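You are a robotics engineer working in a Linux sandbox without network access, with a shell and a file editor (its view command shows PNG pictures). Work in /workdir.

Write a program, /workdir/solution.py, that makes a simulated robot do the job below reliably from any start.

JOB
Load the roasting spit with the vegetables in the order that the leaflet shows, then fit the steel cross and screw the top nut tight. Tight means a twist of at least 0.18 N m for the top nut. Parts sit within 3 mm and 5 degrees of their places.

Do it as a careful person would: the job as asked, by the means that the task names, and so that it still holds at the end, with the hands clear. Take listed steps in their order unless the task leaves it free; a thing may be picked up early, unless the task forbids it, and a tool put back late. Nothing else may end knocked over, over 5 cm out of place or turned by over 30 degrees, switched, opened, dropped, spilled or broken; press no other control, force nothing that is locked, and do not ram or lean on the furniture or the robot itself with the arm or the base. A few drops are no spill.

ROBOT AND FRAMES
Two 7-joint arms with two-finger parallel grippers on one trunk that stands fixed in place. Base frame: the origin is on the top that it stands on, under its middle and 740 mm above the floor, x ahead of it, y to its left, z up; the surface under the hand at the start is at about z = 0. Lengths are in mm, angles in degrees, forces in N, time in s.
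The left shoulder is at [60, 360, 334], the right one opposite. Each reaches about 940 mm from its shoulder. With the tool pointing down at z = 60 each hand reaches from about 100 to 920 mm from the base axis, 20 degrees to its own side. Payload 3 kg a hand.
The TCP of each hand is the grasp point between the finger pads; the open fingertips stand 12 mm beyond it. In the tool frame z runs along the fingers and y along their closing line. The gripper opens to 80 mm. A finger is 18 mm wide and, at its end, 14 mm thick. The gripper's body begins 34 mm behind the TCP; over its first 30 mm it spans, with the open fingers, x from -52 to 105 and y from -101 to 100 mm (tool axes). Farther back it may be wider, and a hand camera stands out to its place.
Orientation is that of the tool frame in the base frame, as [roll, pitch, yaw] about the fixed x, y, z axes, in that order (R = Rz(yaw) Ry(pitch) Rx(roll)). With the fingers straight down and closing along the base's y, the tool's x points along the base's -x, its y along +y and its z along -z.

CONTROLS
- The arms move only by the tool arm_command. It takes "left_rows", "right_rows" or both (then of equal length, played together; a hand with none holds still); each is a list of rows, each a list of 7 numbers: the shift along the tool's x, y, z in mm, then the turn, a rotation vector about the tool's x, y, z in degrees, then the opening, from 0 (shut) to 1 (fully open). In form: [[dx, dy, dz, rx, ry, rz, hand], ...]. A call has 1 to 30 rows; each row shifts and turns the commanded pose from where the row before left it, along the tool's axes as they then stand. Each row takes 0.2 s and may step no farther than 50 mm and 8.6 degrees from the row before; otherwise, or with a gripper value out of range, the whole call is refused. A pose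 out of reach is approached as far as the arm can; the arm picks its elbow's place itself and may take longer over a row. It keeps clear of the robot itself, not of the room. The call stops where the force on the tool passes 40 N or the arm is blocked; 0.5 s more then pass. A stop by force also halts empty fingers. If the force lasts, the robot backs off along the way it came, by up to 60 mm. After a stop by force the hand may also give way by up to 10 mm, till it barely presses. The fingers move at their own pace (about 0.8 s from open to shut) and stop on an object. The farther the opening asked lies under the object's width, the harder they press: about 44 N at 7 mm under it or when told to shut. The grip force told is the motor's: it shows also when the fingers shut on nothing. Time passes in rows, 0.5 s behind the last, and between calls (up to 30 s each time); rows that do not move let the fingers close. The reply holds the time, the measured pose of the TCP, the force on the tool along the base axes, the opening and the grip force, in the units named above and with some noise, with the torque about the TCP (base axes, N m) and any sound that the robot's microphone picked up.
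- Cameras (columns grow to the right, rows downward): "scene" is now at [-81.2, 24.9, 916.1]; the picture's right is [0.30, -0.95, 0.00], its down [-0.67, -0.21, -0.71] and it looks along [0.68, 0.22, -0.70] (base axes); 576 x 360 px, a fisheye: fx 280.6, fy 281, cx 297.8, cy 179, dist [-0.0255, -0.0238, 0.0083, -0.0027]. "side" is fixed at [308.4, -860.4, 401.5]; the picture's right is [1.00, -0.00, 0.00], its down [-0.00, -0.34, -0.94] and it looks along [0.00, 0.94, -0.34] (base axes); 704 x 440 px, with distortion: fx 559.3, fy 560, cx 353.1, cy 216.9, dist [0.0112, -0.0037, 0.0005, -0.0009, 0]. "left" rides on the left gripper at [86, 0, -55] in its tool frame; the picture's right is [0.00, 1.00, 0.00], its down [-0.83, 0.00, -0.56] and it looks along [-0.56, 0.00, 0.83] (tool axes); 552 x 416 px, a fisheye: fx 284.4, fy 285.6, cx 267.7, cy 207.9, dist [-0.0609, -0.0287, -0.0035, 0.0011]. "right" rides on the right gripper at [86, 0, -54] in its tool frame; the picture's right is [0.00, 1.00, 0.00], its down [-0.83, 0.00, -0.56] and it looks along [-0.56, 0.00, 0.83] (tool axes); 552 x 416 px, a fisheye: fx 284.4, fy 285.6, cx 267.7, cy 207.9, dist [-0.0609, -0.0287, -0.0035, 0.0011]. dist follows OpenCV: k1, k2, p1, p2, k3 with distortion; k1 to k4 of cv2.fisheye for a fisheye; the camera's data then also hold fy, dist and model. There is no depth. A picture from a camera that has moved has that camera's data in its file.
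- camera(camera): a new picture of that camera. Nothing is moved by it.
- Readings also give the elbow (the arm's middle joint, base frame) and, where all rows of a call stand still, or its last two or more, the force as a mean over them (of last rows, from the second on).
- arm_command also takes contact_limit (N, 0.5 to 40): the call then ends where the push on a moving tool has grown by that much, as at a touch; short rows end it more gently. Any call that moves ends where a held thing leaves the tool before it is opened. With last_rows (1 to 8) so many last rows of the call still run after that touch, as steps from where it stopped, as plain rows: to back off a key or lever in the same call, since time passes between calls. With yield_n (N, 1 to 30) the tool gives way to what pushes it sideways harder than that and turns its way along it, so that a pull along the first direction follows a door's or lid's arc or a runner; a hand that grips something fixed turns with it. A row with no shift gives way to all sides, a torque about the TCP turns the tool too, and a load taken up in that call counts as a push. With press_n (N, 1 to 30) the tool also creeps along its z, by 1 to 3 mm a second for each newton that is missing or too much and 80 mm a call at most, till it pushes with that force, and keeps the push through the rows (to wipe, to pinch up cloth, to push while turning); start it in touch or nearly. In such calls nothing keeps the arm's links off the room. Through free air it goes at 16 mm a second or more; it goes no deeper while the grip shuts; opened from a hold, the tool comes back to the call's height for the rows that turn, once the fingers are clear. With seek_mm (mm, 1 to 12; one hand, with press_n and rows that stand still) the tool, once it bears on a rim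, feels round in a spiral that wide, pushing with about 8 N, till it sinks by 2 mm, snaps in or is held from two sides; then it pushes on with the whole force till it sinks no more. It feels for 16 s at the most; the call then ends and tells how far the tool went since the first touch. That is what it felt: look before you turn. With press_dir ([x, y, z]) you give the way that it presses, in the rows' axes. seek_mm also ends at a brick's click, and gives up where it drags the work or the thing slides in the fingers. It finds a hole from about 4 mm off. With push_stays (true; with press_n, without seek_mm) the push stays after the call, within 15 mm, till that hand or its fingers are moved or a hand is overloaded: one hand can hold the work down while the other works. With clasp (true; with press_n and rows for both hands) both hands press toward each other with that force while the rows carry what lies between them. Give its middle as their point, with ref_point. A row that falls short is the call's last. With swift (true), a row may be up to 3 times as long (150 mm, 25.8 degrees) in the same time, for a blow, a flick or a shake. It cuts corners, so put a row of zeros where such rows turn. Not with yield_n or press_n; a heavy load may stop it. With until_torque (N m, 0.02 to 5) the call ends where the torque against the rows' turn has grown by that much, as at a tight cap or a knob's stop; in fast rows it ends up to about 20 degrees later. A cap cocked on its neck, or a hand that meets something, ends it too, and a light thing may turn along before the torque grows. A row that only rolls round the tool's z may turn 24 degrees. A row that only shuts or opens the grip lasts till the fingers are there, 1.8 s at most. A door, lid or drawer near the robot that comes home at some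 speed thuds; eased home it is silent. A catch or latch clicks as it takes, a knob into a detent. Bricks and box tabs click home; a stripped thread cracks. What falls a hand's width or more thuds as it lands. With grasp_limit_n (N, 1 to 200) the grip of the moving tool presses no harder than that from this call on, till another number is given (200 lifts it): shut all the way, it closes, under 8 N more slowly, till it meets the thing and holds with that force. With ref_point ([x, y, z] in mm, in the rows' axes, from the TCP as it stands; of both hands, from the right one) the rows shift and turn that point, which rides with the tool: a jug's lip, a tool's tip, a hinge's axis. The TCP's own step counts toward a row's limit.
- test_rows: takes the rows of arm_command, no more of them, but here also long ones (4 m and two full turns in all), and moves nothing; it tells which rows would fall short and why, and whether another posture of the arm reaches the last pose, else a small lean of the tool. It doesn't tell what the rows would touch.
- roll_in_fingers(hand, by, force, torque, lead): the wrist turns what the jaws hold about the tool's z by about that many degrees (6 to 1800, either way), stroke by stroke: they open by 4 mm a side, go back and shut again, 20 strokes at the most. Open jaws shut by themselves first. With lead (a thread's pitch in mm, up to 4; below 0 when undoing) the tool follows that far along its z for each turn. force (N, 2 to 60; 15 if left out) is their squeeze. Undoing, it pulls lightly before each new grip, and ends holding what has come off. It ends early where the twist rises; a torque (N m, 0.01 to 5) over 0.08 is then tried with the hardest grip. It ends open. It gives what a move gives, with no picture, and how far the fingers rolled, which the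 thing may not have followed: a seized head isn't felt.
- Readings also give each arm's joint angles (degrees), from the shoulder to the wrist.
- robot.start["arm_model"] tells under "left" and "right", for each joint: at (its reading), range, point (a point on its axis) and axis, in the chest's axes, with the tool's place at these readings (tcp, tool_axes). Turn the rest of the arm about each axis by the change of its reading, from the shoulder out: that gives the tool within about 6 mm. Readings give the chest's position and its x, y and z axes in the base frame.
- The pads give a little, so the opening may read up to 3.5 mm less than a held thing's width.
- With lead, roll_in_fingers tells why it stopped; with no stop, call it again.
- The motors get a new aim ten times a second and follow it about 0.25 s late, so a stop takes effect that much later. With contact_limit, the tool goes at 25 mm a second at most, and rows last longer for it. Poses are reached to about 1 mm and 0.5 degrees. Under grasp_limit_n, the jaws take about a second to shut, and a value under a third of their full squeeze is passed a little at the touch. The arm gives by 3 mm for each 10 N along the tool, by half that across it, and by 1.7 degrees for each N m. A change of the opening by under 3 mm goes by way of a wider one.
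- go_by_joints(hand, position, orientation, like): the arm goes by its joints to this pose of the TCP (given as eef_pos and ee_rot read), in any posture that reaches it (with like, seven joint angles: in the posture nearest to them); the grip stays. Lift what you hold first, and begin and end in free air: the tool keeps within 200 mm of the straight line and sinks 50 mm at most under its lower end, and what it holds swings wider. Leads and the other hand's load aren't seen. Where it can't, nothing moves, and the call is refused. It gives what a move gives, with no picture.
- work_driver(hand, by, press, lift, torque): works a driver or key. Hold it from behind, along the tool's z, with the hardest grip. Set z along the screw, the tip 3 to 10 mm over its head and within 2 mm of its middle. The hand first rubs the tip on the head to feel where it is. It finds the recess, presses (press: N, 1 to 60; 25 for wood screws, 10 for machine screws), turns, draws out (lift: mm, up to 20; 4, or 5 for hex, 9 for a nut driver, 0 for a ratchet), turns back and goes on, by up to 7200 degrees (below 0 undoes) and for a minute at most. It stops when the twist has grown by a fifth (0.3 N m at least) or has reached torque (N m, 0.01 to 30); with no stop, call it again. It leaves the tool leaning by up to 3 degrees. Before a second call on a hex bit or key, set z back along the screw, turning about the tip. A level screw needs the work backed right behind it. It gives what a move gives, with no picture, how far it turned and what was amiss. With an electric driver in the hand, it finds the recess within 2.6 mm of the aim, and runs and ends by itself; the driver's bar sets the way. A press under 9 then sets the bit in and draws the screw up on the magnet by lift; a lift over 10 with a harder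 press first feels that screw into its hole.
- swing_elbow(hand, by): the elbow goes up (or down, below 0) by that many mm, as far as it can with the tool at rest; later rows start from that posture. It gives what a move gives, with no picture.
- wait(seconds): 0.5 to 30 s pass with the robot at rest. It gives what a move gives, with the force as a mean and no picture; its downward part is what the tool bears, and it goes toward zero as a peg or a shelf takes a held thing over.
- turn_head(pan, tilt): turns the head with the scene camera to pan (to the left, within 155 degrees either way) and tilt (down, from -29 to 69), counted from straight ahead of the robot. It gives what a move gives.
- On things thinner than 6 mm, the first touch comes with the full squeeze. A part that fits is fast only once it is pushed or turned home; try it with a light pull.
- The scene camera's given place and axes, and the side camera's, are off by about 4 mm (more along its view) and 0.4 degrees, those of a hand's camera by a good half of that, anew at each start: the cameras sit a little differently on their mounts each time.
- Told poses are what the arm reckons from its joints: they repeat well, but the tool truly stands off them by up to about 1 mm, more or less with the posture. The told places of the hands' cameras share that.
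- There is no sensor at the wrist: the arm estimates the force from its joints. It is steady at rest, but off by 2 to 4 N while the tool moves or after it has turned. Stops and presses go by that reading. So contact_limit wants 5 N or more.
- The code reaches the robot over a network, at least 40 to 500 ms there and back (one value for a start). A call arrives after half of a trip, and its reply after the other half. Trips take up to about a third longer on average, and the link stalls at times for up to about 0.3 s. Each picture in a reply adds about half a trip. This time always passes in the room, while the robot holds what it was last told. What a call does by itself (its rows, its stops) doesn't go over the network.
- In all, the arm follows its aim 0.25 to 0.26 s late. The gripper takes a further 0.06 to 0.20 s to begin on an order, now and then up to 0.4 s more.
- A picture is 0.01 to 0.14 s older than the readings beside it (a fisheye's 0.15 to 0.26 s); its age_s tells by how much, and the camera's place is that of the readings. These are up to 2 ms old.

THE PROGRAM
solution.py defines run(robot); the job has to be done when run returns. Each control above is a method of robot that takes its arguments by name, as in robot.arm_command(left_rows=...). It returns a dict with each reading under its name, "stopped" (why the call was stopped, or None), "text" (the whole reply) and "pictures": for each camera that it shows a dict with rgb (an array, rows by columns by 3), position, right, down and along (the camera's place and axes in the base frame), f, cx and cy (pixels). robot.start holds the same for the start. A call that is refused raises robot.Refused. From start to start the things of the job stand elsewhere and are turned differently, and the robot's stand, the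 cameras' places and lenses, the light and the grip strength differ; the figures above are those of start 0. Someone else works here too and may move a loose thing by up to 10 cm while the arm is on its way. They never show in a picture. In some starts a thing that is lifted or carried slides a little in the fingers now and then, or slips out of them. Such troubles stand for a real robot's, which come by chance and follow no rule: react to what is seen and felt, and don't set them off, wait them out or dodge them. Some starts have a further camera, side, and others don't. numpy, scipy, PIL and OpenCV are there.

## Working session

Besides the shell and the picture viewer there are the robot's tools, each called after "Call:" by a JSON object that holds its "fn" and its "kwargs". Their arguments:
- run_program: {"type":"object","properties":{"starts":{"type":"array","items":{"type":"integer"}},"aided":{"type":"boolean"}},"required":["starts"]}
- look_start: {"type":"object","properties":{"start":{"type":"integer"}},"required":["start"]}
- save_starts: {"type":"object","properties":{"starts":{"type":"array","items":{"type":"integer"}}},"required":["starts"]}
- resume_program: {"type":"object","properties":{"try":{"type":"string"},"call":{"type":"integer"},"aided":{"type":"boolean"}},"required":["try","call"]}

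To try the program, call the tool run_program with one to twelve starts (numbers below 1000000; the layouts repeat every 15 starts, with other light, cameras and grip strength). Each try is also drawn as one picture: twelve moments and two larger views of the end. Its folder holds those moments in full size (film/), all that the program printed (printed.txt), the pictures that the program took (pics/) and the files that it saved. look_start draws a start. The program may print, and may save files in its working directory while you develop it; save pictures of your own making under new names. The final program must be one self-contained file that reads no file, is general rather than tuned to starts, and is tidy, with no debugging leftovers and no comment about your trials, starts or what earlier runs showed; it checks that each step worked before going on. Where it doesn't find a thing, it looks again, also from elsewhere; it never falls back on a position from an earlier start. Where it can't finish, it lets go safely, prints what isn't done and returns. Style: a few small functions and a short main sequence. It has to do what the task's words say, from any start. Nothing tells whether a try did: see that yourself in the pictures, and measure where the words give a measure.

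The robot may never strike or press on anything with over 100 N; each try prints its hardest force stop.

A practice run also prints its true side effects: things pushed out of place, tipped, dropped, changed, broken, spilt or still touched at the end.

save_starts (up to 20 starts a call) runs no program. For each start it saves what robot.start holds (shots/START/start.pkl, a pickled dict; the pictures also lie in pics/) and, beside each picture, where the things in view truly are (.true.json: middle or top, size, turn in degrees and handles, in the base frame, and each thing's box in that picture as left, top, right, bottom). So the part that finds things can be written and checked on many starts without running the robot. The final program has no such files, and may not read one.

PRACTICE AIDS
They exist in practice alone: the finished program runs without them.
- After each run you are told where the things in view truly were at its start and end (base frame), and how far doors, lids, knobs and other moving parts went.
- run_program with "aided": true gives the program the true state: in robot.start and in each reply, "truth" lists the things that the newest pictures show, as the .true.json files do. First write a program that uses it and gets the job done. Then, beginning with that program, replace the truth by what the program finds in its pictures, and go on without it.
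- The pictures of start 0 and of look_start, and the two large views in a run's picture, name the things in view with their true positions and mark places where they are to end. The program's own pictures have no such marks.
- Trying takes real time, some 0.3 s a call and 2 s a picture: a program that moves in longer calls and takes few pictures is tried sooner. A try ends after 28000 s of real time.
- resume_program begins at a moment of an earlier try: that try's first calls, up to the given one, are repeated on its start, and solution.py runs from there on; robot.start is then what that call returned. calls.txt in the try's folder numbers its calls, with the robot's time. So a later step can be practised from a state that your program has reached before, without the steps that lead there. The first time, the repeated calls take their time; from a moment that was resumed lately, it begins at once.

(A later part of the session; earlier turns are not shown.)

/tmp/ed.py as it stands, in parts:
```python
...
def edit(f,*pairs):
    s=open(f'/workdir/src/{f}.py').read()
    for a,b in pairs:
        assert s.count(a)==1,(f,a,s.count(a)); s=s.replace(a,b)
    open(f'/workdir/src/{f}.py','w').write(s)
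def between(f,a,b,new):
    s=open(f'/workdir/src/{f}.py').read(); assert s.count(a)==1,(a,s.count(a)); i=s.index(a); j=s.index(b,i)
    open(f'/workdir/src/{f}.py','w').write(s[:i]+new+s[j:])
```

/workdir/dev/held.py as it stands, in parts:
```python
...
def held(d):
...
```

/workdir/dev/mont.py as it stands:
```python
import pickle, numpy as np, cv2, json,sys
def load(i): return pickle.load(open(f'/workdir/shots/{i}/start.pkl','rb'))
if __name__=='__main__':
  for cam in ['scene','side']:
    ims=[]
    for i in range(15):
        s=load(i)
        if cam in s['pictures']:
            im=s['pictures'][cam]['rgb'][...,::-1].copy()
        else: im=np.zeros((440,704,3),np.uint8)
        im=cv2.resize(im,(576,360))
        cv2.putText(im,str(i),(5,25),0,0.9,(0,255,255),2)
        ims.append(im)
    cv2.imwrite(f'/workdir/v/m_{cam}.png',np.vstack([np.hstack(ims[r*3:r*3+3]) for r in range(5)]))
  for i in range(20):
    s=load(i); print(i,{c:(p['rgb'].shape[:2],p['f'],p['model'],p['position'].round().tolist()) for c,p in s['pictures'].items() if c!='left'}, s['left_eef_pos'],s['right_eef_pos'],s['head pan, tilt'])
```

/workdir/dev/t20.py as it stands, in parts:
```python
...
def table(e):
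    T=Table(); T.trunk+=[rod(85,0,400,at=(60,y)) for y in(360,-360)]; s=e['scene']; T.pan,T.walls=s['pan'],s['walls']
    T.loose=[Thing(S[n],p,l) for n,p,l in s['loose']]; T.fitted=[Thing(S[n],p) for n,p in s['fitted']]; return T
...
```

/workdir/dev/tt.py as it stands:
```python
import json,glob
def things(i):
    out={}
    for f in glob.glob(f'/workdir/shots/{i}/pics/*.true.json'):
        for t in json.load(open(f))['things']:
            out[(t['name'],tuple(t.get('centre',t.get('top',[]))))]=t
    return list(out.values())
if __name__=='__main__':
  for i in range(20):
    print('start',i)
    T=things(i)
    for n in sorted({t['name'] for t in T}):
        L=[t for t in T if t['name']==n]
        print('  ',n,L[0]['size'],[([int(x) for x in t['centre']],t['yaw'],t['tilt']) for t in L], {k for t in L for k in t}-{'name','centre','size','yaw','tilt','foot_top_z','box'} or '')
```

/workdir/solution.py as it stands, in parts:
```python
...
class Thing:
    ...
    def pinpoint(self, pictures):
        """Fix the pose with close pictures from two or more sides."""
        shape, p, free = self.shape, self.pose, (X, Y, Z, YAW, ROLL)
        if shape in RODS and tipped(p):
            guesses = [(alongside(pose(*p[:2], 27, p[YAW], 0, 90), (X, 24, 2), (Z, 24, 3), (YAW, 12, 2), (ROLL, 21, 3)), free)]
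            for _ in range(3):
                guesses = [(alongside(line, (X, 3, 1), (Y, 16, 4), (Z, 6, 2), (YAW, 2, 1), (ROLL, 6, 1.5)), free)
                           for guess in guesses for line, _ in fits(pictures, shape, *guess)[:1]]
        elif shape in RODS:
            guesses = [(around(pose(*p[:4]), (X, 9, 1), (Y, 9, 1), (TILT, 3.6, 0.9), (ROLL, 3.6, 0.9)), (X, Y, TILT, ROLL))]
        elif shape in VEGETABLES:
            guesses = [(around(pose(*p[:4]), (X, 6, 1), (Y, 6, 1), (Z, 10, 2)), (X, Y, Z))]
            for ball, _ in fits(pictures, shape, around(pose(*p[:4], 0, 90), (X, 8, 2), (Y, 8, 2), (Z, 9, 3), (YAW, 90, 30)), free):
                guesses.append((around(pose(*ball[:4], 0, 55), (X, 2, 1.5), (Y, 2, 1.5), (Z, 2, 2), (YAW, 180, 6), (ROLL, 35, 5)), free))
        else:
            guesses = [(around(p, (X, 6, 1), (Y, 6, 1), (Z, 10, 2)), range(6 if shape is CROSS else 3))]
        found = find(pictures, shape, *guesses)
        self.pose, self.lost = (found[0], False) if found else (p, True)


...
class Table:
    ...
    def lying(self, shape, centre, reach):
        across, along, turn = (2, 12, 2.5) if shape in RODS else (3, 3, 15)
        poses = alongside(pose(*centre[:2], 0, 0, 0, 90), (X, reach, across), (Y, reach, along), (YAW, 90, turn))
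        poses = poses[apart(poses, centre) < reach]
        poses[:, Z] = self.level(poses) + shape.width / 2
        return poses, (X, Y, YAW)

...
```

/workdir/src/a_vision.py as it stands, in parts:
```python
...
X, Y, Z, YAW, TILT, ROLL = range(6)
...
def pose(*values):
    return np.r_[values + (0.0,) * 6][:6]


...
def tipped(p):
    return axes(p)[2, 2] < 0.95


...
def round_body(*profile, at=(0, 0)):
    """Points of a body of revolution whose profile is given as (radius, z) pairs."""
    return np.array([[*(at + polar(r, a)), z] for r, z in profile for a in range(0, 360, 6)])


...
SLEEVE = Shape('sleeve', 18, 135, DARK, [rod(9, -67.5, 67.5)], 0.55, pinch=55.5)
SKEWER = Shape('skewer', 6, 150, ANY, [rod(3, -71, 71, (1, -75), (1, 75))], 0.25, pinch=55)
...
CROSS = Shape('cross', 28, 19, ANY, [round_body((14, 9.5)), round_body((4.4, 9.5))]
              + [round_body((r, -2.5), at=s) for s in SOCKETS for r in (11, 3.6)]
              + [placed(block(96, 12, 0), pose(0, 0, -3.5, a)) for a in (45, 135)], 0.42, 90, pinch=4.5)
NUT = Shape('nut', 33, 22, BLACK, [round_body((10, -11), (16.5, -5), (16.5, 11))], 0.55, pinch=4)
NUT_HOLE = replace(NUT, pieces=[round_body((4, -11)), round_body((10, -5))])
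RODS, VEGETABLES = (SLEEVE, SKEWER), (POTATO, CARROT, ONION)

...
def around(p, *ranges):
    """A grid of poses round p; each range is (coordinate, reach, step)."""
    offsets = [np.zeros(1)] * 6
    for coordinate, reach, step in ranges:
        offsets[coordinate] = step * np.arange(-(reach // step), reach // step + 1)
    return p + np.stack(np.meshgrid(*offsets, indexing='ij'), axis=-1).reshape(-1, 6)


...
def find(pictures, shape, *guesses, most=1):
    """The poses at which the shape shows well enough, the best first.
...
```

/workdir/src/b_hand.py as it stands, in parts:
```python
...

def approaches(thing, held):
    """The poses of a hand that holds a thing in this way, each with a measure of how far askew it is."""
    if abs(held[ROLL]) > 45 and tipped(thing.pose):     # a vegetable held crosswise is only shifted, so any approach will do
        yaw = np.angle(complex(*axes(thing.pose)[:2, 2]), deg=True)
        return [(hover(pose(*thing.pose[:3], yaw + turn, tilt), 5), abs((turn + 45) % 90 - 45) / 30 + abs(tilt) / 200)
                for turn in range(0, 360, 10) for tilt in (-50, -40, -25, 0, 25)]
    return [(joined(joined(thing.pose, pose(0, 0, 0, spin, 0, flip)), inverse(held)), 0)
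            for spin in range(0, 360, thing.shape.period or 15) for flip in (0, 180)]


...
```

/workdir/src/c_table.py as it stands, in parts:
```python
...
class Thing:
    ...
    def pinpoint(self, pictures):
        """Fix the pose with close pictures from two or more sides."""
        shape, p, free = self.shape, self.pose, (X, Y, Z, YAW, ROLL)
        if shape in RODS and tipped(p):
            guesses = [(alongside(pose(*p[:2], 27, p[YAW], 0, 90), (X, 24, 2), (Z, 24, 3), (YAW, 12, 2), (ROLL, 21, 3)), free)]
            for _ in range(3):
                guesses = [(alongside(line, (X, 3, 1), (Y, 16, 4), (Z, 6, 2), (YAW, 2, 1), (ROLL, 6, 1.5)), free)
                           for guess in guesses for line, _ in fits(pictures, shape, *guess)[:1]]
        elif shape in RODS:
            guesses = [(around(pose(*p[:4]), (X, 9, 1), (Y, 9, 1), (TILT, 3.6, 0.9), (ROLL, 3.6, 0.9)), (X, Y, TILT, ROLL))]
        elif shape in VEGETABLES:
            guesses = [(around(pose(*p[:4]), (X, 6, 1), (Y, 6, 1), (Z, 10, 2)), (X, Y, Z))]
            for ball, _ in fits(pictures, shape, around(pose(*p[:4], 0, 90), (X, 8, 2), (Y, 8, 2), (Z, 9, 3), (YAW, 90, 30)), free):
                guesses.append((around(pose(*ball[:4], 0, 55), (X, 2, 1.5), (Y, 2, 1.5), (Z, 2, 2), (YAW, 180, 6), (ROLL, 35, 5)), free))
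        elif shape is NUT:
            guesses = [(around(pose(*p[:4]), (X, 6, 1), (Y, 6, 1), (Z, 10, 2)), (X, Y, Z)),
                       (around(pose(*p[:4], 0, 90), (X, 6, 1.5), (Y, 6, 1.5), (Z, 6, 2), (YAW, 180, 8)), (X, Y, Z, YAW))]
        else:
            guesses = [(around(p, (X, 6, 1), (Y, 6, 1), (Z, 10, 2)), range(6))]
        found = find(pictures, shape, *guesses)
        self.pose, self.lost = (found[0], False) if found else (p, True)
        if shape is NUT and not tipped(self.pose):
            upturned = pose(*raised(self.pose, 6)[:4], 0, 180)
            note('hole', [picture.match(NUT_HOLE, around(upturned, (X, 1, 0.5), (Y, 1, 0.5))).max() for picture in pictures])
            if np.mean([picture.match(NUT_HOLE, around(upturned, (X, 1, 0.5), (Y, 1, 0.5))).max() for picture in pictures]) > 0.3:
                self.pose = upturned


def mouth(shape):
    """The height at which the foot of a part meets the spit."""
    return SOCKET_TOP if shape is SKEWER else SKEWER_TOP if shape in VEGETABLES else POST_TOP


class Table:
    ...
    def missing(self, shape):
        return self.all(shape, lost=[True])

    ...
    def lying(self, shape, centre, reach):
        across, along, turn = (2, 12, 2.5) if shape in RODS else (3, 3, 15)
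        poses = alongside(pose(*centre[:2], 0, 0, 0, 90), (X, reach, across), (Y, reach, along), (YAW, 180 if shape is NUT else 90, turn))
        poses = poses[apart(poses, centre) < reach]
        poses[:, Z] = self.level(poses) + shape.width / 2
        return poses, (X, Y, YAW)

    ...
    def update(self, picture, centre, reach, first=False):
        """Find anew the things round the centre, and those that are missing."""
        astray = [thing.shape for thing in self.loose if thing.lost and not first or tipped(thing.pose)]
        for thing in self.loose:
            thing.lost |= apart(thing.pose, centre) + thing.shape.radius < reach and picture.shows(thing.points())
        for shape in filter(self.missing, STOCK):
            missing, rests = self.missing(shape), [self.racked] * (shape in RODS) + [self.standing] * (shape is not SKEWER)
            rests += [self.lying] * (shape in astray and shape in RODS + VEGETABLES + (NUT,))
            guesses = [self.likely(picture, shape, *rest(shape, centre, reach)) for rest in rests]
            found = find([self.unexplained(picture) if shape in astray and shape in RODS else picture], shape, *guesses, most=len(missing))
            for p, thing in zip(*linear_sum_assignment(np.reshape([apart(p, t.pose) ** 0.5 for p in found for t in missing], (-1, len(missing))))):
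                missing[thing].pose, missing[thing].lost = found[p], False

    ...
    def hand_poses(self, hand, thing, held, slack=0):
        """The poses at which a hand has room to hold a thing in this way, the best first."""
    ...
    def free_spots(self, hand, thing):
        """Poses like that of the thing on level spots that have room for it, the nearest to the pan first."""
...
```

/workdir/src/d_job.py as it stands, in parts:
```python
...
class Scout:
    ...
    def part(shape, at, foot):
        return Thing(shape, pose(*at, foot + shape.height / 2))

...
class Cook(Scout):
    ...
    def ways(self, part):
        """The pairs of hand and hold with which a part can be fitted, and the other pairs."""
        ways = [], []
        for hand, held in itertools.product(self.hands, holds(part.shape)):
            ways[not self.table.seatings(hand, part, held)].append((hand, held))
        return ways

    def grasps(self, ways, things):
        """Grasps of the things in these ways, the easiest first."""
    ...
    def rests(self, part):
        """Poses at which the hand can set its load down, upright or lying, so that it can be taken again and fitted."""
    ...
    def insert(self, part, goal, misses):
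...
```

```bash
cd /workdir && cat src/d_job.py; cat mk.sh; cat dev/log.py
```

```text
# ---------------------------------------------------------------- looking round

class Scout:
    """Finds the pan and the loose things with the cameras. One hand works at a time; the other is parked."""

    SPOTS = (20, 300), (20, -240), (0, 0), (-130, 130), (-130, -130), (150, 150), (150, -150), (0, 440), (0, -440)

    def __init__(self, robot):
        self.robot, self.table = robot, Table()
        self.hands = Hand(robot, 'left', self.table), Hand(robot, 'right', self.table)
        self.hand = self.hands[0]
        self.turns = itertools.cycle((0, 45, -45, 90, 20, -70))

    def use(self, hand):
        if hand is not self.hand:
            self.hand.park()
        if hand.pan is not None and apart(hand.pan, self.table.pan) < 4:
            self.table.pan = hand.pan
        self.hand = hand
        return hand

    def effort(self, hand, p):
        return abs(apart(p, hand.shoulder) - 450) + 100 * (hand is not self.hand)

    def get_bearings(self):
        for hand in self.hands:
            hand.park()
        self.spot_pan()
        for hand, spot in zip(self.hands, self.SPOTS):
            self.use(hand)
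            self.measure_pan(calibrate=True)
            self.survey([hand], self.table.pan + pose(*spot), 0, first=True)

    def look_from(self, views):
        """A picture from the first of the views that the arm reaches, or None."""
        hand = self.hand
        for view in views:
            if hand.reaches(view) and self.table.has_room(hand, view) and hand.can_go(*hand.route(view)):
                hand.travel(view)
                return hand.look()
        return None

    def spot_pan(self):
        """Find the pan and the leaflet behind it roughly, with the head's camera."""
        for pan, tilt in (10, 66), (40, 58), (-20, 58):
            self.robot.turn_head(pan=pan, tilt=tilt)
            self.robot.wait(seconds=0.5)
            if self.table.find_pan(Picture(self.robot.camera(camera='scene')['pictures']['scene'])):
                return
        raise Stuck('the pan is not to be seen')

    def measure_pan(self, calibrate=False):
        """Fit the pan to pictures from several sides and, to calibrate, the mount of the hand's camera too."""
        hand, table, spit = self.hand, self.table, self.table.spit()
        for _ in range(3):
            pictures = [self.look_from(hand.view(table.pan, hand.bearing(table.pan) + yaw, t, aside, above) for t in (tilt, -35, 20))
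                        for yaw, tilt, aside, above in ((0, -15, 0, 150), (-65, 0, 50, 0), (60, 0, -50, 0), (140 * hand.mirror, 0, 0, 0))]
            pictures = [picture for picture in pictures if picture]
            for pan in pictures and find(pictures[:1], spit, (around(table.pan, (X, 120, 4), (Y, 120, 4), (YAW, 45, 4)), (X, Y, YAW))):
                free = (X, Y, YAW, *range(6, 12 if calibrate else 6))
                fit, quality = refine(pictures, spit, np.r_[pan, pose()], free, (9, 6) * calibrate + (4, 2.5, 1.5, 1.5))
                note('pan', fit, quality, len(pictures))
                if quality > (0.65 if calibrate else PAN.least):
                    table.pan = hand.pan = fit[:6]
                    hand.camera_error = hand.camera_error + fit[6:]
                    return
        raise Setback('the pan cannot be measured')

    def pan_has_moved(self, picture, leeway):
        """Measure the pan anew if it does not show where it was."""
        seen, quality = refine([picture], self.table.spit(), self.table.pan, (X, Y))
        note('pan check', seen - self.table.pan, quality)
        moved = quality < PAN.least / leeway ** 0.5 or apart(seen, self.table.pan) > 1.3 * leeway
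        if moved:
            self.measure_pan()
        return moved

    def survey(self, hands, centre, turn, first=False):
        """Look down on a part of the table with the first of the hands that can."""
        for hand in map(self.use, hands):
            picture = self.look_from(hand.view(centre, yaw, tilt, 0 if first else 80 * hand.mirror, 110)
                                     for yaw in (turn, hand.bearing(centre)) for tilt in (-20, 0, -35, 20))
            if picture:
                self.table.update(picture, centre, 260, first)
                return

    def search(self, shape, everywhere):
        """Look for the missing things of a kind where they were last and, if asked, all round the pan."""
        spots = [thing.pose for thing in self.table.missing(shape) if thing.pose[Z] > 0]
        for centre in spots + [self.table.pan + pose(*spot) for spot in self.SPOTS if everywhere]:
            if self.table.missing(shape):
                self.survey(sorted(self.hands, key=lambda hand: self.effort(hand, centre)), centre, next(self.turns))

    def look_aside(self, thing, grasp):
        """Find an upright thing and its neighbours anew, from beside the planned grasp."""
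        hand = self.hand
        views = [hand.view(thing.pose, grasp[YAW] - turn, grasp[TILT], aside) for turn, aside in ((20, 80), (-20, -80), (50, 0), (-50, 0), (0, 0))]
        thing.pictures = [self.look_from(views + [hand.lifted(hover(grasp))]) or hand.look()]
        self.table.update(thing.pictures[0], thing.pose, 130)

    def look_all_round(self, thing):
        """Make out how a thing lies that has tipped over."""
        hand = self.use(min(self.hands, key=lambda hand: self.effort(hand, thing.pose)))
        slants = (0, 15, 0), (60, 0, -140), (-60, 0, 140), (90, -25, -140), (-90, -25, 140), (180, -50, 0)
        pictures = [self.look_from(hand.view(thing.pose, hand.bearing(thing.pose) + side - turn, tilt, aside, above)
                                   for above in (-80, 0) for turn, tilt, aside in slants) for side in (-90, 0, 90, 180)]
        thing.pictures, thing.lost = [self.table.unexplained(picture, but=thing) for picture in pictures if picture], True
        if len(thing.pictures) > 1:
            thing.pinpoint(thing.pictures)
        note('inspected', thing.pose, thing.lost, len(thing.pictures))

    def is_seated(self, part):
        hand, seat = self.hand, joined(self.table.pan, part.pose)
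        for turn in 0, 70, -70:
            picture = self.look_from(hand.view(seat, hand.pose[YAW] + turn, tilt) for tilt in (0, -20, -35))
            if picture:
                seen, quality = refine([picture], part.shape, seat, (X, Y, YAW), (6, 4, 2.5, 1.5))
                note('seated', part.shape.name, seen - seat, quality, picture.filled(part.shape, seen))
                if quality > 0.3 and picture.filled(part.shape, seen):
                    return True
        return False


# ---------------------------------------------------------------- the job

def leaflet():
    """The parts in the leaflet's order, each at its place in the pan's frame."""
    def part(shape, at, foot):
        return Thing(shape, pose(*at, foot + shape.height / 2))

    parts = [part(SLEEVE, (0, 0), PAN_FLOOR)] + [part(SKEWER, socket, PAN_FLOOR) for socket in SOCKETS]
    for layer in range(3):
        for socket, stack in zip(SOCKETS, [(ONION, CARROT, POTATO), (POTATO, CARROT, ONION)] * 2):
            parts.append(part(stack[layer], socket, SOCKET_TOP + sum(shape.height for shape in stack[:layer])))
    sleeve_top = PAN_FLOOR + SLEEVE.height
    return parts + [part(CROSS, (0, 0), sleeve_top), part(NUT, (0, 0), sleeve_top + CROSS.height)]


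class Cook(Scout):
    """Fits the parts one by one. A part that cannot be fitted the way it was taken is first set down elsewhere."""

    def fit(self, part):
        table, thing, misses = self.table, None, 0
        table.tried = []
        for _ in range(30):
            try:
                self.hand.back_off()
                if self.hand.load:
                    thing, misses = self.hand.load, misses + 1
                    self.deliver(part, misses - 1)
                elif thing and apart(thing.pose, joined(table.pan, part.pose)) < 30 and self.is_seated(part):
                    table.loose.remove(thing)
                    table.fitted.append(part)
                    return
                else:
                    thing, misses = None, 0
                    self.pick(*self.choose(part))
            except Setback as setback:
                print(f'{part.shape.name}: {setback}')
        raise Stuck(f'the {part.shape.name} could not be fitted')

    def ways(self, part):
        """The pairs of hand and hold with which a part can be fitted, and the other pairs."""
        ways = [], []
        for hand, held in itertools.product(self.hands, holds(part.shape)):
            ways[not self.table.seatings(hand, part, held)].append((hand, held))
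        return ways

    def grasps(self, ways, things):
        """Grasps of the things in these ways, the easiest first."""
        def effort(option):
            (hand, held), thing = option
            return 20 * abs(held[TILT:]).sum() + self.effort(hand, thing.pose)

        for (hand, held), thing in sorted(itertools.product(ways, things), key=effort):
            yield from ((hand, thing, held, grasp) for grasp in self.table.hand_poses(hand, thing, held)[:3])

    def candidates(self, shape):
        """Groups of things of a kind: the upright ones, then each tipped one, then what a wider search brings."""
        for everywhere in False, True, True, True:
            self.search(shape, everywhere)
            yield [thing for thing in self.table.known(shape) if not tipped(thing.pose)]
            for thing in self.table.known(shape):
                if tipped(thing.pose):
                    self.look_all_round(thing)
                    yield [] if thing.lost else [thing]

    def choose(self, part):
        for things in filter(None, self.candidates(part.shape)):
            for ways in self.ways(part):
                for hand, thing, held, grasp in self.grasps(ways, things):
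                    if self.table.tries(grasp) < 3 and self.use(hand).can_go(*hand.route(hover(grasp)), grasp):
                        return thing, held, grasp
        raise Stuck(f'no {part.shape.name} is {"within reach" if self.table.known(part.shape) else "to be seen"}')

    def pick(self, thing, held, grasp):
        """Close in on a thing with pictures from aside and one from just above it, and take it."""
        hand, table = self.hand, self.table
        note('PICK', thing.shape.name, hand.side, thing.pose, grasp, held)
        table.tried.append(grasp)
        hand.opening = thing.shape.width + PLAY
        if not tipped(thing.pose):
            self.look_aside(thing, grasp)
            grasp = table.adjusted(hand, thing, held, grasp)
        hand.travel(hover(grasp))
        thing.pinpoint([hand.look()] + thing.pictures)
        note('pinpoint', thing.pose, thing.lost)
        hand.take(thing, table.adjusted(hand, thing, held, grasp))

    def deliver(self, part, misses):
        """Fit the held part, or set it down where it can be taken in a better way."""
        hand = self.hand
        seat = hand.first_in_reach(self.table.seatings(hand, part, hand.held))
        rest = hand.first_in_reach(self.rests(part)) if seat is None or misses > 3 else None
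        if seat is not None and rest is None:
            self.insert(part, seat, misses)
        else:
            note('SET DOWN', rest)
            self.table.tried.append(hand.grasp if rest is None else rest)
            hand.set_down(self.table.tried[-1])

    def rests(self, part):
        """Poses at which the hand can set its load down, upright or lying, so that it can be taken again and fitted."""
        hand, shape, ways = self.hand, part.shape, self.ways(part)[0]
        lean = np.clip(-hand.held[TILT], -50, 26) + hand.held[TILT]
        upright = [(hand.pose[YAW] + turn, lean) for turn in (0, 120, 240) if shape not in RODS and abs(lean) + abs(hand.held[ROLL]) < 17]
        for angles in upright + [(yaw, 90) for yaw in (0, 90, 45, 135) if shape in RODS + VEGETABLES]:
            for spot in itertools.islice(self.table.free_spots(hand, Thing(shape, pose(0, 0, 0, *angles))), 90):
                if any(self.grasps(ways, [Thing(shape, spot)])):
                    yield from self.table.hand_poses(hand, Thing(shape, spot), hand.held)[:1]

    def insert(self, part, goal, misses):
        hand = self.hand
        note('INSERT', part.shape.name, hand.side, goal, hand.held)
        foot = joined(joined(goal, hand.held), pose(0, 0, -part.shape.height / 2))
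        hand.travel(raised(goal, mouth(part.shape) + 23 - foot[Z]))
        picture = hand.look()
        if part.shape not in RODS and hand.load_has_slid(picture) or self.pan_has_moved(picture, 1 + misses / 2):
            return
        self.table.tried.append(goal)
        hand.lower(goal, seek=min(4 + 2 * misses, 10))
        if part.shape is NUT:
            hand.tighten()
        hand.let_go()

    def clear_hands(self):
        hand = self.hand
        with contextlib.suppress(Setback, self.robot.Refused):
            if hand.load:
                hand.set_down(hand.grasp)
        with contextlib.suppress(Setback, self.robot.Refused):
            if hand.load:
                hand.let_go()
            hand.park()


def run(robot):
    cook, parts = Cook(robot), leaflet()
    try:
        cook.get_bearings()
        for part in parts:
            cook.fit(part)
        print('Done: the spit is loaded and its nut is tight.')
    except (Setback, Stuck, robot.Refused) as trouble:
        print(f'Stopped: {trouble}. Not fitted:', ', '.join(part.shape.name for part in parts[len(cook.table.fitted):]))
    cook.clear_hands()
#!/bin/sh
cd /workdir; cat src/a_vision.py src/b_hand.py src/c_table.py src/d_job.py $* dev/log.py > solution.py; python -m py_compile solution.py


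# ---- development log
import pickle as _pk, time as _tm
np.set_printoptions(precision=1, suppress=True, linewidth=200)
_out=[]
_print=print
def note(*a):
    if not a: return
    if not _out: _out.append(open('log.txt','w'))
    _print(*a,file=_out[0],flush=True)
def print(*a):
    note('PRINT',*a)
    if a[0][0].isupper(): _print(*a)
class _Robot:
    def __init__(s,r): s.r=r; s.start=r.start; s.Refused=r.Refused; s.n=0; s.log=[]; s.t=_tm.time(); s.truth={}
    def __getattr__(s,name):
        def call(**kw):
            r=getattr(s.r,name)(**kw); s.n+=1
            s.log.append((s.n,name,kw,{k:v for k,v in r.items() if k!='pictures'}))
            h=kw.get('hand') or ('left' if 'left_rows' in kw else 'right')
            ex=[l for l in r['text'].split('\n') if not any(w in l.split(':')[0] for w in('clock','eef_pos','ee_rot','_force','mean force','_moment','_width','joint angles','_elbow','chest','head pan','allow a turn'))]
            o={k:v for k,v in kw.items() if 'rows' not in k}
            if h+'_eef_pos' in r: note('   #%d %.0fs/%.0f %s %s'%(s.n,r['clock'],_tm.time()-s.t,name[:4],h[0]),o or '',r[h+'_eef_pos'],r[h+'_ee_rot'],'F',r[h+'_force'],'Mz',r[h+'_moment'][2],'w',r[h+'_gripper_width'],r[h+'_grasp_force'],'q',[round(q) for q in r[h+'_joint angles']],*ex)
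            else: note('   #%d %s'%(s.n,name),o or h,*(ex if name!='camera' else []))
            return r
        return call
_look=Hand.look
def _logged_look(self):
    p=_look(self); self.robot.log.append((self.robot.n,'look',self.side,dict(position=p.position,axes=p.axes,hand=self.measured(),error=self.camera_error,width=self.reading('gripper_width')))); return p
Hand.look=_logged_look
_run=run
def run(robot):
    r=_Robot(robot)
    try: _run(r)
    finally: _pk.dump(r.log,open('log.pkl','wb'))
```

```bash
cd /workdir && sed -n 312,335p src/a_vision.py; cat dev/inject.py dev/plan_top.py dev/plan_rods.py; cat dev/t27.py dev/t28.py; cat dev/nutset.py; ls runs | tail -40
```

```text
    while np.max(scores) > 0.15 and len(found) < most + 3:
        best = poses[scores.argmax()]
        p, quality = refine(pictures, shape, best, free)
        note(*(['R',shape.name,len(pictures),best,round(scores.max(),2)] if fallen_rod(shape, best) else ['      fit', shape.name, len(pictures), p, round(quality, 2), pictures[0].filled(shape, p)] if quality > 0.3 else []))
        found.append((best, scores.max()) if fallen_rod(shape, best) else (p, quality))
        scores[apart(poses, best) < (50 if fallen_rod(shape, best) else 10 + shape.width / 2)] = 0
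    return found


def find(pictures, shape, *guesses, most=1):
    """The poses at which the shape shows well enough, the best first.

    Each guess is some poses and their free coordinates; the likeliest guess comes first."""
    ranked = [(0.06 * rank - quality, *p) for rank, guess in enumerate(guesses) for p, quality in fits(pictures, shape, *guess, most)
              if quality > (0.24 + 0.2 / len(pictures) if fallen_rod(shape, p) else shape.least)
              and any(picture.filled(shape, p) for picture in pictures)]
    found = []
    for p in np.reshape(sorted(ranked), (-1, 7))[:, 1:]:
        if all(apart(p, other) > 25 for other in found):
            found.append(p)
    return found[:most]


# ---- development: drops on purpose
_plan={}; _rng=[]; _rows=Hand.rows; _try_move=Hand.try_move
def _dropping_move(self,*way,**o):
    if not _rng:
        _rng.append(np.random.default_rng(SEED+int(self.robot.start['pictures']['scene']['rgb'].sum()))); r=_rng[0]
        for k in PLAN(r): _plan.setdefault(int(k),[]).append(r.choice(['lift','go','go']))
    k=len(self.table.fitted)
    if self.load and _plan.get(k) and (way[-1][Z]-self.pose[Z]>100 if _plan[k][-1]=='lift' else apart(way[-1],self.pose)>60):
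        _plan[k].pop(); note('INJECT',k,self.pose)
        def rows(path):
            d=_rows(self,path); r=list(d.values())[0]
            for row in r[int(_rng[0].uniform(.1,.7)*(len(r)-1)):]: row[6]=(self.load.shape.width+8)/80
            del self.rows; return d
        self.rows=rows
    return _try_move(self,*way,**o)
Hand.try_move=_dropping_move
SEED=1
_fit=Cook.fit
def _go_on(self,part):
    try: _fit(self,part)
    except Stuck as e:
        print('FAILED',e); self.table.fitted.append(part); self.table.loose.remove((self.table.missing(part.shape)+self.table.all(part.shape))[0])
Cook.fit=_go_on
PLAN=lambda r:[1,1,1,2,2,2]
_leaflet=leaflet
leaflet=lambda:_leaflet()[:1]+_leaflet()[-2:]
PLAN=lambda r:[0,*r.choice([1,2,3,4],2,replace=False)][r.integers(2):]
_leaflet=leaflet
leaflet=lambda:_leaflet()[:5]
from nutset import *
import vis
for kind,d,p,pics in SETS:
    out=[]; vis.note=lambda *a:out.append(np.round(a[-1],2) if a and a[0]=='hole' else a[-2] if a else '')
    t=Thing(NUT,pose(*p[:2],11)); t.pinpoint(pics); print(kind,d,t.pose[2:].round(),t.lost,*out)
from rodset import *
from t20 import table
import vis
for d in sorted(glob.glob('/workdir/runs/016_*')):
    r=Run(d); want=None; T=None
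    for l in open(d+'/log.txt'):
        m=re.match(r'\s+#(\d+) camera',l)
        if 'slipped out' in l: want=l.split()[1][:-1]
        if m and want and r.looks[int(m[1])]['hand'][Z]>330:
            n=int(m[1]); T=T or table(dict(scene=scene(r,n))); sh=CROSS if want=='cross' else NUT; want=None; pic=r.pic(n); h=pic.hand
            c=pose(*(pic.position[:2]+polar(pic.position[Z]*np.tan(np.radians(h[TILT]+21)),h[YAW]))); T.all(sh)[0].lost=True
            out=[]; vis.note=lambda *a:out.append(a[-2] if a else '')
            f=find([pic],sh,*[T.likely(pic,sh,*g(sh,c,260)) for g in [T.standing]+[T.lying]*(sh is NUT)]); print(d[-2:],n,sh.name,*[p.round() for p in f],*out)
from vis import *
import re
SETS=[]
for d in sorted(glob.glob('/workdir/runs/016_*'))+['/workdir/runs/014_start%d'%k for k in (2,13,18,21,26,27,28)]:
    r=Run(d); cams=[]; seen=[]
    for l in open(d+'/log.txt'):
        m=re.match(r'\s+#(\d+) camera',l)
        if m: cams.append(int(m[1])); new=True
        if 'fit nut 2' in l and new:
            new=False; p=np.array(l[l.index('[')+1:l.index(']')].split(),float)
            if any(apart(p,q)<5 for q in seen): continue
            seen.append(p); kind='lying' if float(l.split()[-2])<.6 else 'flip' if d.endswith('016_start7') and cams[-1] in(225,243) else 'up'
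            SETS.append((kind,d[-7:],p,[r.pic(n) for n in cams[:-3:-1]]))
def nut(H,K,R=16.5,b=10): return replace(NUT,height=H,pieces=[round_body((R,H/2),(R,H/2-K),(b,-H/2))])
if __name__=='__main__':
  for H,K,R in ((20,14,16.5),(22,16,16.5),(22,17,16.3),(24,18,16.5),(24,18,16),(24,19,16.2),(26,20,16)):
    N=nut(H,K,R); out={}
    for kind,d,p,pics in SETS:
        if kind=='lying': g=(around(pose(*p[:2],16,0,0,90),(X,6,1.5),(Y,6,1.5),(YAW,180,8)),(X,Y,Z,YAW))
        else: g=(around(pose(*p[:2],H/2,0,0,180*(kind=='flip')),(X,6,1),(Y,6,1),(Z,8,2)),(X,Y,Z))
        q,s=max(fits(pics,N,*g),key=lambda f:f[1]); out.setdefault(kind,[]).append((q[Z]-(16.5 if kind=='lying' else H/2),s))
    print(H,K,R,*[f'{k} {len(v)} z{np.mean(v,0)[0]:.1f}±{np.std(v,0)[0]:.1f} q{np.mean(v,0)[1]:.2f} min{np.min(v,0)[1]:.2f};' for k,v in out.items()])
011_start24
011_start25
011_start26
011_start27
011_start28
012_start21
013_start20
013_start22
013_start28
014_start13
014_start15
014_start16
014_start17
014_start18
014_start2
014_start21
014_start23
014_start24
014_start26
014_start27
014_start28
015_start0
015_start1
015_start10
015_start11
015_start12
015_start3
015_start4
015_start5
015_start6
015_start7
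015_start8
015_start9
016_start0
016_start1
016_start3
016_start4
016_start5
016_start7
016_start9
```

```bash
cd /workdir && cat dev/fake.py; cat dev/sm.py; cat dev/ed.py
```

```text
import sys,os,time; sys.path.insert(0,'/workdir/dev'); os.makedirs('/tmp/fk/%d'%os.getpid(),exist_ok=True); os.chdir('/tmp/fk/%d'%os.getpid())
from mont import load as load_start
from tt import things
exec(compile(open('/workdir/solution.py').read(),'/workdir/solution.py','exec'))
EX={0:((424,-297,80),(250,-200,10),(233,-335)),1:((398,-317,83),(204,-228,33),(239,-348)),11:((425,-259,93),(202,-217,12),(292,-404)),13:((424,-297,76),(212,-208,-24),(320,-338)),14:((402,-306,93),(261,-260,9),(160,-260)),2:((419,-268,80),(167,-229,2),(264,-321)),3:((398,-254,99),(194,-211,-25),(221,-337)),4:((425,-176,89),(183,-227,25),(241,-338)),5:((434,-299,93),(293,-205,-1),(364,-325)),6:((411,-273,76),(141,-92,4),(205,-296)),7:((430,20,93),(249,47,-8),(252,-73)),8:((411,28,74),(225,71,-21),(196,-72)),9:((401,-86,86),(210,-35,26),(172,-145))}
COL=dict(pan=(30,40,70),board=(70,150,70),rack=(170,110,50),sleeve=(30,28,26),skewer=(130,130,130),potato=(190,150,60),carrot=(230,120,20),onion=(110,20,60),cross=(150,150,150),nut=(30,30,30))
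class Fake:
    class Refused(Exception): pass
    def __init__(s,i):
        s.start=load_start(i); T=things(i); s.st={k:v for k,v in s.start.items() if k.startswith(('left','right'))}; s.clock=0
        g=lambda n:[np.array(t['centre']) for t in T if n in t['name']]
        pan=[t for t in T if 'pan' in t['name']][0]; s.pan=pose(*pan['centre'][:2],0,pan['yaw']+90)
        on=np.array(sorted(g('onion'),key=lambda p:p[1])); d=(on[-1]-on[0]); yaw=np.degrees(np.arctan2(d[1],d[0])); back=np.r_[polar(74,yaw+90),0]
        s.T=[Thing(BOARD,pose(*(on.mean(0)+back)[:2],4,yaw))]
        for k,sh in enumerate((ONION,CARROT,POTATO)):
            for o in on:
                p=o+k*back; c=[x for x in g(sh.name) if apart(x,p)<30]; s.T.append(Thing(sh,pose(*(c[0] if c else p)[:2],8+sh.height/2)))
        r,c,n=EX.get(i,EX[0]); r=pose(r[0],r[1],17,r[2]+180)
        s.T+=[Thing(RACK,r),Thing(CROSS,pose(*c[:2],9.5,c[2])),Thing(NUT,pose(*n,10)),Thing(SLEEVE,joined(r,pose(82,0,84.5)))]+[Thing(SKEWER,joined(r,pose(x,0,64,0,1,1))) for x in(-85,-45,-5,35)]
        s.held={}; s.lifts=0; s.hook=lambda s,h:None
    def tool(s,h): return Rotation.from_euler('xyz',s.st[h+'_ee_rot'],degrees=True).as_matrix()
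    def hp(s,h): return pose_of(s.st[h+'_eef_pos'],s.tool(h)@Hand.DOWN)
    def rep(s,text='',stopped=None): return dict(s.st,text=text,stopped=stopped,clock=s.clock)
    def turn_head(s,**k): return s.rep()
    wait=go_by_joints=turn_head
    def test_rows(s,**k):
        assert all(len(v)<=30 for v in k.values()); return dict(text='')
    def roll_in_fingers(s,hand,**k):
        t,_=s.held.pop(hand); t.pose[Z]=176; s.st[hand+'_gripper_width']=41; return s.rep('stopped: the twist at the wrist rose to the torque asked for')
    def arm_command(s,**k):
        h='left' if 'left_rows' in k else 'right'; rows=np.array(k[h+'_rows']); assert len(rows)<=30
        for r in rows:
            assert np.linalg.norm(r[:3])<=50 and np.linalg.norm(r[3:6])<=8.6 and 0<=r[6]<=1
            R=s.tool(h); s.st[h+'_eef_pos']=(s.st[h+'_eef_pos']+R@r[:3]).round(2).tolist(); s.st[h+'_ee_rot']=(Rotation.from_matrix(R)*Rotation.from_rotvec(r[3:6],degrees=True)).as_euler('xyz',degrees=True).round(2).tolist(); s.clock+=.2
            p=s.hp(h)
            if r[6]==0 and h not in s.held and s.st[h+'_gripper_width']>0:
                for t in s.T:
                    l=joined(inverse(t.pose),p)
                    if t.shape not in(BOARD,RACK) and np.hypot(*l[:2])<12 and abs(l[Z])<t.shape.height/2+5: s.held[h]=(t,joined(inverse(p),t.pose)); s.lifts+=1
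            if h in s.held and r[6]>0:
                t=s.held.pop(h)[0]
                if apart(t.pose,s.pan)<90: t.pose[Z]=t.shape.height/2+(12 if t.shape in RACK_SLOTS else max([38.2]+[o.pose[Z]+o.shape.height/2 for o in s.T if o is not t and o.shape is not SKEWER and apart(o.pose,t.pose)<5]))
                elif abs(axes(t.pose)[2,2])>.9: t.pose=pose(*t.pose[:4])
            s.st[h+'_gripper_width']=s.held[h][0].shape.width-1 if h in s.held else r[6]*80
            if h in s.held:
                s.held[h][0].pose=joined(p,s.held[h][1])
                if s.hook(s,h): s.st[h+'_gripper_width']=0; return s.rep(stopped='the thing left the tool')
        s.clock+=.5; return s.rep()
    def camera(s,camera):
        d=dict(s.start['pictures'][camera])
        if camera=='scene': A=axes(pose(0,0,0,10,24))@np.array([[0,-1,0],[-1,0,0],[0,0,-1.]]); d['position']=np.array([-20,0,900.])
        else:
            A=s.tool(camera)@np.array([[0,1,0],[-.83,0,-.56],[-.56,0,.83]]).T; d['position']=placed([Hand.CAMERA],s.hp(camera))[0]
        d['right'],d['down'],d['along']=A.T; pic=Picture(d); im=np.full(d['rgb'].shape,215,np.uint8); polys=[]
        for t in s.T+[Thing(replace(PAN,pieces=PAN.pieces+[POST]),s.pan)]:
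            for j,pc in enumerate(pic.facing(t.shape,t.pose)[0]):
                w=placed(pc,t.pose); px=pic.project(w); c=np.array(COL[t.shape.name])*(1 if j==0 else 1.3 if j%2 else .6)
                if ((w-pic.position)@pic.axes[:,2]).min()<5: continue
                if t.shape.name=='pan' and j: c=(170,170,170)
                polys.append(((t.pose[Z]+t.shape.height/2 if t.shape in VEGETABLES else w[:,2].max())+j*.01,cv2.convexHull(np.int32(np.c_[px.real,px.imag]*16*3+16)),c))
        im=im.repeat(3,0).repeat(3,1)
        for _,p,c in sorted(polys,key=lambda x:x[0]): cv2.fillConvexPoly(im,p,[float(x) for x in c],8,4)
        d['rgb']=np.uint8(np.clip(cv2.resize(im,None,fx=1/3,fy=1/3,interpolation=cv2.INTER_AREA)+np.random.randn(*d['rgb'].shape)*3,0,255)); return dict(pictures={camera:d},text='')
def slipper(when):
    rng=np.random.default_rng(int(os.environ.get('SEED',0)))
    def hook(s,h):
        t=s.held[h][0]
        if s.lifts in when and t.pose[Z]>(130 if t.shape in RODS else 60):
            s.held.pop(h); p=pose(*(t.pose[:2]+(np.array([-110,0]) if t.shape in RODS else polar(25,rng.uniform(0,360)))),t.shape.width/2+(0 if t.shape in RODS else 8),rng.uniform(-30,30) if t.shape in RODS else rng.uniform(0,360),0,52 if t.shape is ONION and rng.random()<.5 else 90)
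            t.pose=p; _print('   drop',t.shape.name,p); return True
    return hook
if __name__=='__main__':
    for i in map(int,sys.argv[1:]):
        f=Fake(i); t=time.time(); _out.clear()
        if os.environ.get('SLIP'): f.hook=slipper(eval(os.environ['SLIP']+','))
        try: run(f)
        finally: os.rename('log.txt',f'../log{i}.txt')
        _print('layout',i,'clock %.0f'%f.clock,'lifts',f.lifts,'cpu %.0f'%(time.time()-t))
import sys,re
for d in sys.argv[1:]:
    print('==',d); line=''
    for l in open(f'/workdir/runs/{d}/log.txt'):
        l=l.rstrip(); nums=lambda s:[float(x) for x in re.findall(r'-?\d+\.\d*(?:e-?\d+)?',s)]
        if l.startswith('PICK'):
            if line: print(line)
            n=nums(l); line='%s %s (%.0f,%.0f) y%.0f t%.0f'%(l.split()[1],l.split()[2][0],n[6],n[7],n[9],n[10])
        elif l.startswith('INSERT'): n=nums(l); line+=' >y%.0f t%.0f'%(n[3],n[4])
        elif l.startswith('held'): n=nums(l); line+=' held(%.0f %.0f %.0f q%.2f%s)'%(n[6],n[8],n[10],n[12],' SLID' if 'True' in l else '')
        elif l.startswith('pan check'): n=nums(l); line+=' pan(%.1f %.1f q%.2f)'%(n[0],n[1],n[6])
        elif l.startswith('pan ['): n=nums(l); line+=' PAN(%.1f %.1f %.1f q%.2f)'%(n[0],n[1],n[3],n[12])
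        elif l.startswith('seated'): n=nums(l); line+=' seat(%.1f %.1f q%.2f%s)'%(n[0],n[1],n[6],'' if 'True' in l else ' UNFILLED')
        elif l.startswith('SET'): line+=' '+l[:32]
        elif l.startswith('PRINT'): line+=' !!'+l[6:]
        elif 'seek_mm' in l: line+=' SEEK'
        elif 'stopped' in l and 'contact_limit' in l: line+=' touch@'+l.split('[')[1].split(']')[0].split(',')[2].strip()
        elif 'stopped' in l or 'out of reach' in l and 'arm_' in l: line+=' STOP'+l.split()[0]
    print(line)
import re
def edit(f,*pairs):
    s=open(f'/workdir/src/{f}.py').read()
    for a,b in pairs:
        assert s.count(a)==1,(f,a,s.count(a)); s=s.replace(a,b)
    open(f'/workdir/src/{f}.py','w').write(s)
def between(f,a,b,new):
    s=open(f'/workdir/src/{f}.py').read(); assert s.count(a)==1,(a,s.count(a)); i=s.index(a); j=s.index(b,i)
    open(f'/workdir/src/{f}.py','w').write(s[:i]+new+s[j:])
```

```bash
cd /workdir && grep -n "^NUT" old/src_014/a_vision.py; cd dev && python - <<'E'
from ed import *
edit('a_vision',("NUT_HOLE = replace(NUT, pieces=[round_body((4, -11)), round_body((10, -5))])\n",""),("(16.5, 11))], 0.55, pinch=4)","(16.5, 11))], 0.7, pinch=4)"))
between('c_table',"        elif shape is NUT:\n            guesses","        found = find(pictures, shape, *guesses)\n        self.pose","""        else:
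            guesses = [(around(p, (X, 6, 1), (Y, 6, 1), (Z, 10, 2)), range(6 if shape is CROSS else 3))]
""")
between('c_table',"        if shape is NUT and not tipped(self.pose):","\n\ndef mouth","")
edit('c_table',("(YAW, 180 if shape is NUT else 90, turn)","(YAW, 90, turn)"),
("""            missing, rests = self.missing(shape), [self.racked] * (shape in RODS) + [self.standing] * (shape is not SKEWER)
            rests += [self.lying] * (shape in astray and shape in RODS + VEGETABLES + (NUT,))
""","""            missing, rests = self.missing(shape), [self.racked if shape in RODS else self.standing]
            if shape in astray and shape in RODS + VEGETABLES:
                rests += [self.standing] * (shape is SLEEVE) + [self.lying]
"""))
E
cd ..; ./mk.sh; export OMP_NUM_THREADS=1; (python dev/fake.py 0 7 > /tmp/f1 2>&1 &  SLIP=2,8,12 python dev/fake.py 1 8 > /tmp/f2 2>&1; wait); cat /tmp/f1 /tmp/f2
```

```text
122:NUT = Shape('nut', 33, 20, BLACK, [round_body((16.5, -4), (16.5, 10))], 0.7, pinch=3)
Still running in the background as job /tmp/bash_jobs.1000/b4579835af2c (pid 7996).
```

```bash
cd /workdir; cat /tmp/f1 /tmp/f2; ps aux | grep python | head; ls -lt /tmp/fk | head -5
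```

```text
Done: the spit is loaded and its nut is tight.
layout 0 clock 586 lifts 19 cpu 99
Done: the spit is loaded and its nut is tight.
layout 7 clock 699 lifts 22 cpu 112
agent     8029  0.0  0.0   4320  2648 ?        S    08:25   0:00 grep python
total 1256
drwxr-xr-x 2 agent agent   4096 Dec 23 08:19 8004
-rw-r--r-- 1 agent agent  85353 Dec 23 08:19 log7.txt
-rw-r--r-- 1 agent agent  74446 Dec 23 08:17 log0.txt
drwxr-xr-x 2 agent agent   4096 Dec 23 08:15 8005
```

```bash
cd /workdir; grep -v '^   #\|^      fit\|^R ' /tmp/fk/8005/log.txt | cut -c1-220 | tail -60; tail -3 /tmp/fk/8005/log.txt | cut -c1-200
```

```text
seated carrot [ 0.  -0.   0.  -0.7  0.   0. ] 0.7264449655914272 True
PICK carrot right [305.  338.8  22.   -0.7   0.    0. ] [305.  338.8  27.  104.3   0.    0. ] [ 0.  0. -5.  0.  0.  0.]
pinpoint [305.  338.9  22.   -0.8   0.    0. ] False
load [ 0.  0. -5.  0. -0.  0.]
INSERT carrot right [224.1 -59.1 133.   36.    0.    0. ] [ 0.  0. -5.  0. -0.  0.]
held carrot [ 0.  0. -5.  0. -0.  0.] [ 1.  0. -1.  0.  0.  0.] 0.9648696142545884 False
pan check [-0.1 -0.1  0.   0.   0.   0. ] 0.66996765004696
seated carrot [ 0.  -0.   0.  -0.4  0.   0. ] 0.7386585472767386 True
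PICK carrot left [327.3 406.5  22.   -0.5   0.    0. ] [328.3 406.2  26.9 -15.5 -12.    0. ] [-0.  0. -5.  0. 12.  0.]
pinpoint [327.3 406.7  21.9  -0.6   0.    0. ] False
load [ 0.2  0.  -5.   0.  12.   0. ]
INSERT carrot left [305.4 -72.7 133.  -69.  -12.    0. ] [ 0.2  0.  -5.   0.  12.   0. ]
held carrot [ 0.2  0.  -5.   0.  12.   0. ] [ 1.  0. -1.  0.  0.  0.] 0.9660662057878131 False
pan check [0.1 0.1 0.  0.  0.  0. ] 0.8437545997297806
seated carrot [ 0.2 -0.   0.  -0.6  0.   0. ] 0.7478044147169209 True
PICK potato right [258.9 434.1  27.   -0.3   0.    0. ] [259.3 432.5  31.7 104.7  20.    0. ] [  0.   0.  -5.  -0. -20.  -0.]
pinpoint [258.7 434.3  26.9  -0.6   0.    0. ] False
load [  0.1   0.   -5.    0.  -20.    0. ]
INSERT potato right [319.7   9.8 133.  201.   20.    0. ] [  0.1   0.   -5.    0.  -20.    0. ]
held potato [  0.1   0.   -5.    0.  -20.    0. ] [ 1.  0. -1.  0.  0.  0.] 0.7852691788775477 False
pan check [ 0. -0.  0.  0.  0.  0.] 0.7491804754361053
seated potato [ 0.1  0.2  0.  -0.1  0.   0. ] 0.5477778447509226 False
seated potato [ 0.1  0.   0.  -0.2  0.   0. ] 0.7514551923143508 True
PICK onion left [370.9 307.1  25.   -0.5   0.    0. ] [370.9 307.1  30.  -30.5   0.    0. ] [ 0.  0. -5.  0.  0.  0.]
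pinpoint [371.  307.1  24.9  -0.6   0.    0. ] False
load [ 0.1  0.  -5.   0.   0.   0. ]
INSERT onion left [236.9  21.9 133.  -54.   -0.    0. ] [ 0.1  0.  -5.   0.   0.   0. ]
held onion [ 0.1  0.  -5.   0.   0.   0. ] [ 1.  0. -1.  0.  1.  0.] 0.9425962700212944 False
pan check [-0.   0.2  0.   0.   0.   0. ] 0.6626370245692091
seated onion [ 0.  0.  0. -0.  0.  0.] 0.5667533128926389 False
seated onion [-0.  -0.1  0.  -0.3  0.   0. ] 0.573190202601566 True
inspected [ 211.7  281.    27.7 -211.4    0.    90. ] False 3
PICK potato right [ 211.7  281.    27.7 -211.4    0.    90. ] [213.2 281.   32.4 241.2   9.6 -15.2] [-0.  0. -5.  0. 80.  0.]
pinpoint [211.7 281.   27.8 -31.4   0.   90.2] False
load [-0.   0.  -5.1  0.  80.   0. ]
SET DOWN None
inspected [211.8 280.9  27.9 148.8   0.   89.9] False 2
PICK potato right [211.8 280.9  27.9 148.8   0.   89.9] [213.3 280.9  32.6 241.4   9.5 -15.2] [-0.  0. -5.  0. 80.  0.]
pinpoint [211.8 280.9  27.8 328.7   0.   90.2] False
load [ 0.  0. -5.  0. 80.  0.]
SET DOWN None
inspected [211.8 280.8  27.9 148.7   0.   89.9] False 2
PICK potato right [211.8 280.8  27.9 148.7   0.   89.9] [213.3 280.9  32.6  61.3  -9.5  15.2] [  0.   0.  -5.  -0. -80.  -0.]
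pinpoint [211.7 280.8  27.9 328.7   0.   89.8] False
load [ -0.1   0.   -4.9   0.  -80.    0. ]
SET DOWN None
inspected [211.7 280.8  27.9 328.8   0.   90.1] False 2
PICK potato right [211.7 280.8  27.9 328.8   0.   90.1] [213.3 280.9  32.7  61.4  -9.5  15.2] [  0.   0.  -5.  -0. -80.  -0.]
pinpoint [211.7 280.8  27.9 328.8   0.   89.8] False
load [ -0.1   0.   -5.    0.  -80.    0. ]
SET DOWN None
inspected [211.7 280.8  28.  148.8   0.   89.9] False 2
PICK potato right [211.7 280.8  28.  148.8   0.   89.9] [211.7 280.8  33.  148.8   0.    0. ] [  0.   0.  -5.   0.   0. -90.]
pinpoint [211.7 280.8  28.  148.8   0.   89.9] False
load [ 0.  0. -5.  0.  0. 90.]
SET DOWN None
inspected [211.6 280.8  28.  328.8   0.   90.1] False 2
PICK potato right [211.6 280.8  28.  328.8   0.   90.1] [214.8 280.2  31.8 -11.2 -40.    0. ] [  0.   0.  -5.   0.   0. -90.]
pinpoint [211.5 280.9  28.  328.9   0.   90.1] False
load [ 0.1  0.  -4.9  0.   0.  90. ]
   #722 878s/547 arm_ r  [214.48, 280.12, 31.82] [179.98, -39.98, 168.95] F [0.0, 0.0, 0.0] Mz 0.0 w 39 0.0 q [35, 21, 4, 90, -2, 69, 40] 
load [ 0.1  0.  -4.9  0.   0.  90. ]
   #723 879s/547 arm_ r  [214.43, 280.07, 245.02] [179.98, -39.98, 168.95] F [0.0, 0.0, 0.0] Mz 0.0 w 39 0.0 q [35, 21, 4, 90, -2, 69, 40] 
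```

```bash
kill -- -$(cat /tmp/bash_jobs.1000/b4579835af2c/pid); cd /workdir/dev && python - <<'E'
from ed import *
between('d_job',"    def rests(self, part):","    def insert(",'''    def rests(self, part):
        """Poses at which the hand can set its load down so that it can be taken again and fitted, or at least stood up."""
        hand, shape, (ways, others) = self.hand, part.shape, self.ways(part)
        righting = [way for way in others if can_stand(shape, way[1])]
        options = [(hand.pose[YAW] + turn, lean(hand.held), ways) for turn in (0, 120, 240) if can_stand(shape, hand.held)]
        options += [(yaw, 90, ways + righting) for yaw in (0, 90, 45, 135) if shape in RODS + VEGETABLES]
        for yaw, tilt, next_ways in options:
            next_ways = [way for way in next_ways if abs(tilt) - abs(way[1][TILT]) < 55]
            for spot in itertools.islice(self.table.free_spots(hand, Thing(shape, pose(0, 0, 0, yaw, tilt))), 90):
                if any(self.grasps(next_ways, [Thing(shape, spot)])):
                    yield from self.table.hand_poses(hand, Thing(shape, spot), hand.held)[:1]

''')
edit('b_hand',("def approaches(thing, held):",'''def lean(held):
    """The least tilt at which a thing in this hold can be set on the table."""
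    return np.clip(-held[TILT], -50, 26) + held[TILT]


def can_stand(shape, held):
    return shape not in RODS and abs(lean(held)) + abs(held[ROLL]) < 17


def approaches(thing, held):'''))
E
cd ..; ./mk.sh; export OMP_NUM_THREADS=1; (SLIP=2,8,12 timeout 500 python dev/fake.py 1 > /tmp/f1 2>&1 &  SLIP=2,8,12 timeout 500 python dev/fake.py 8 > /tmp/f2 2>&1; wait); cat /tmp/f1 /tmp/f2
```

```text
   drop skewer [ 299.6 -234.     3.     8.2    0.    90. ]
   drop onion [307.9 192.8  28.   14.8   0.   52. ]
   drop potato [211.7 280.9  28.  328.6   0.   90. ]
Done: the spit is loaded and its nut is tight.
layout 1 clock 879 lifts 25 cpu 200
   drop skewer [292.3  -7.1   3.    8.2   0.   90. ]
   drop onion [319.9 726.8  28.   14.8   0.   52. ]
   drop onion [335.7 526.9  28.  328.6   0.   90. ]
Done: the spit is loaded and its nut is tight.
layout 8 clock 905 lifts 27 cpu 188
```

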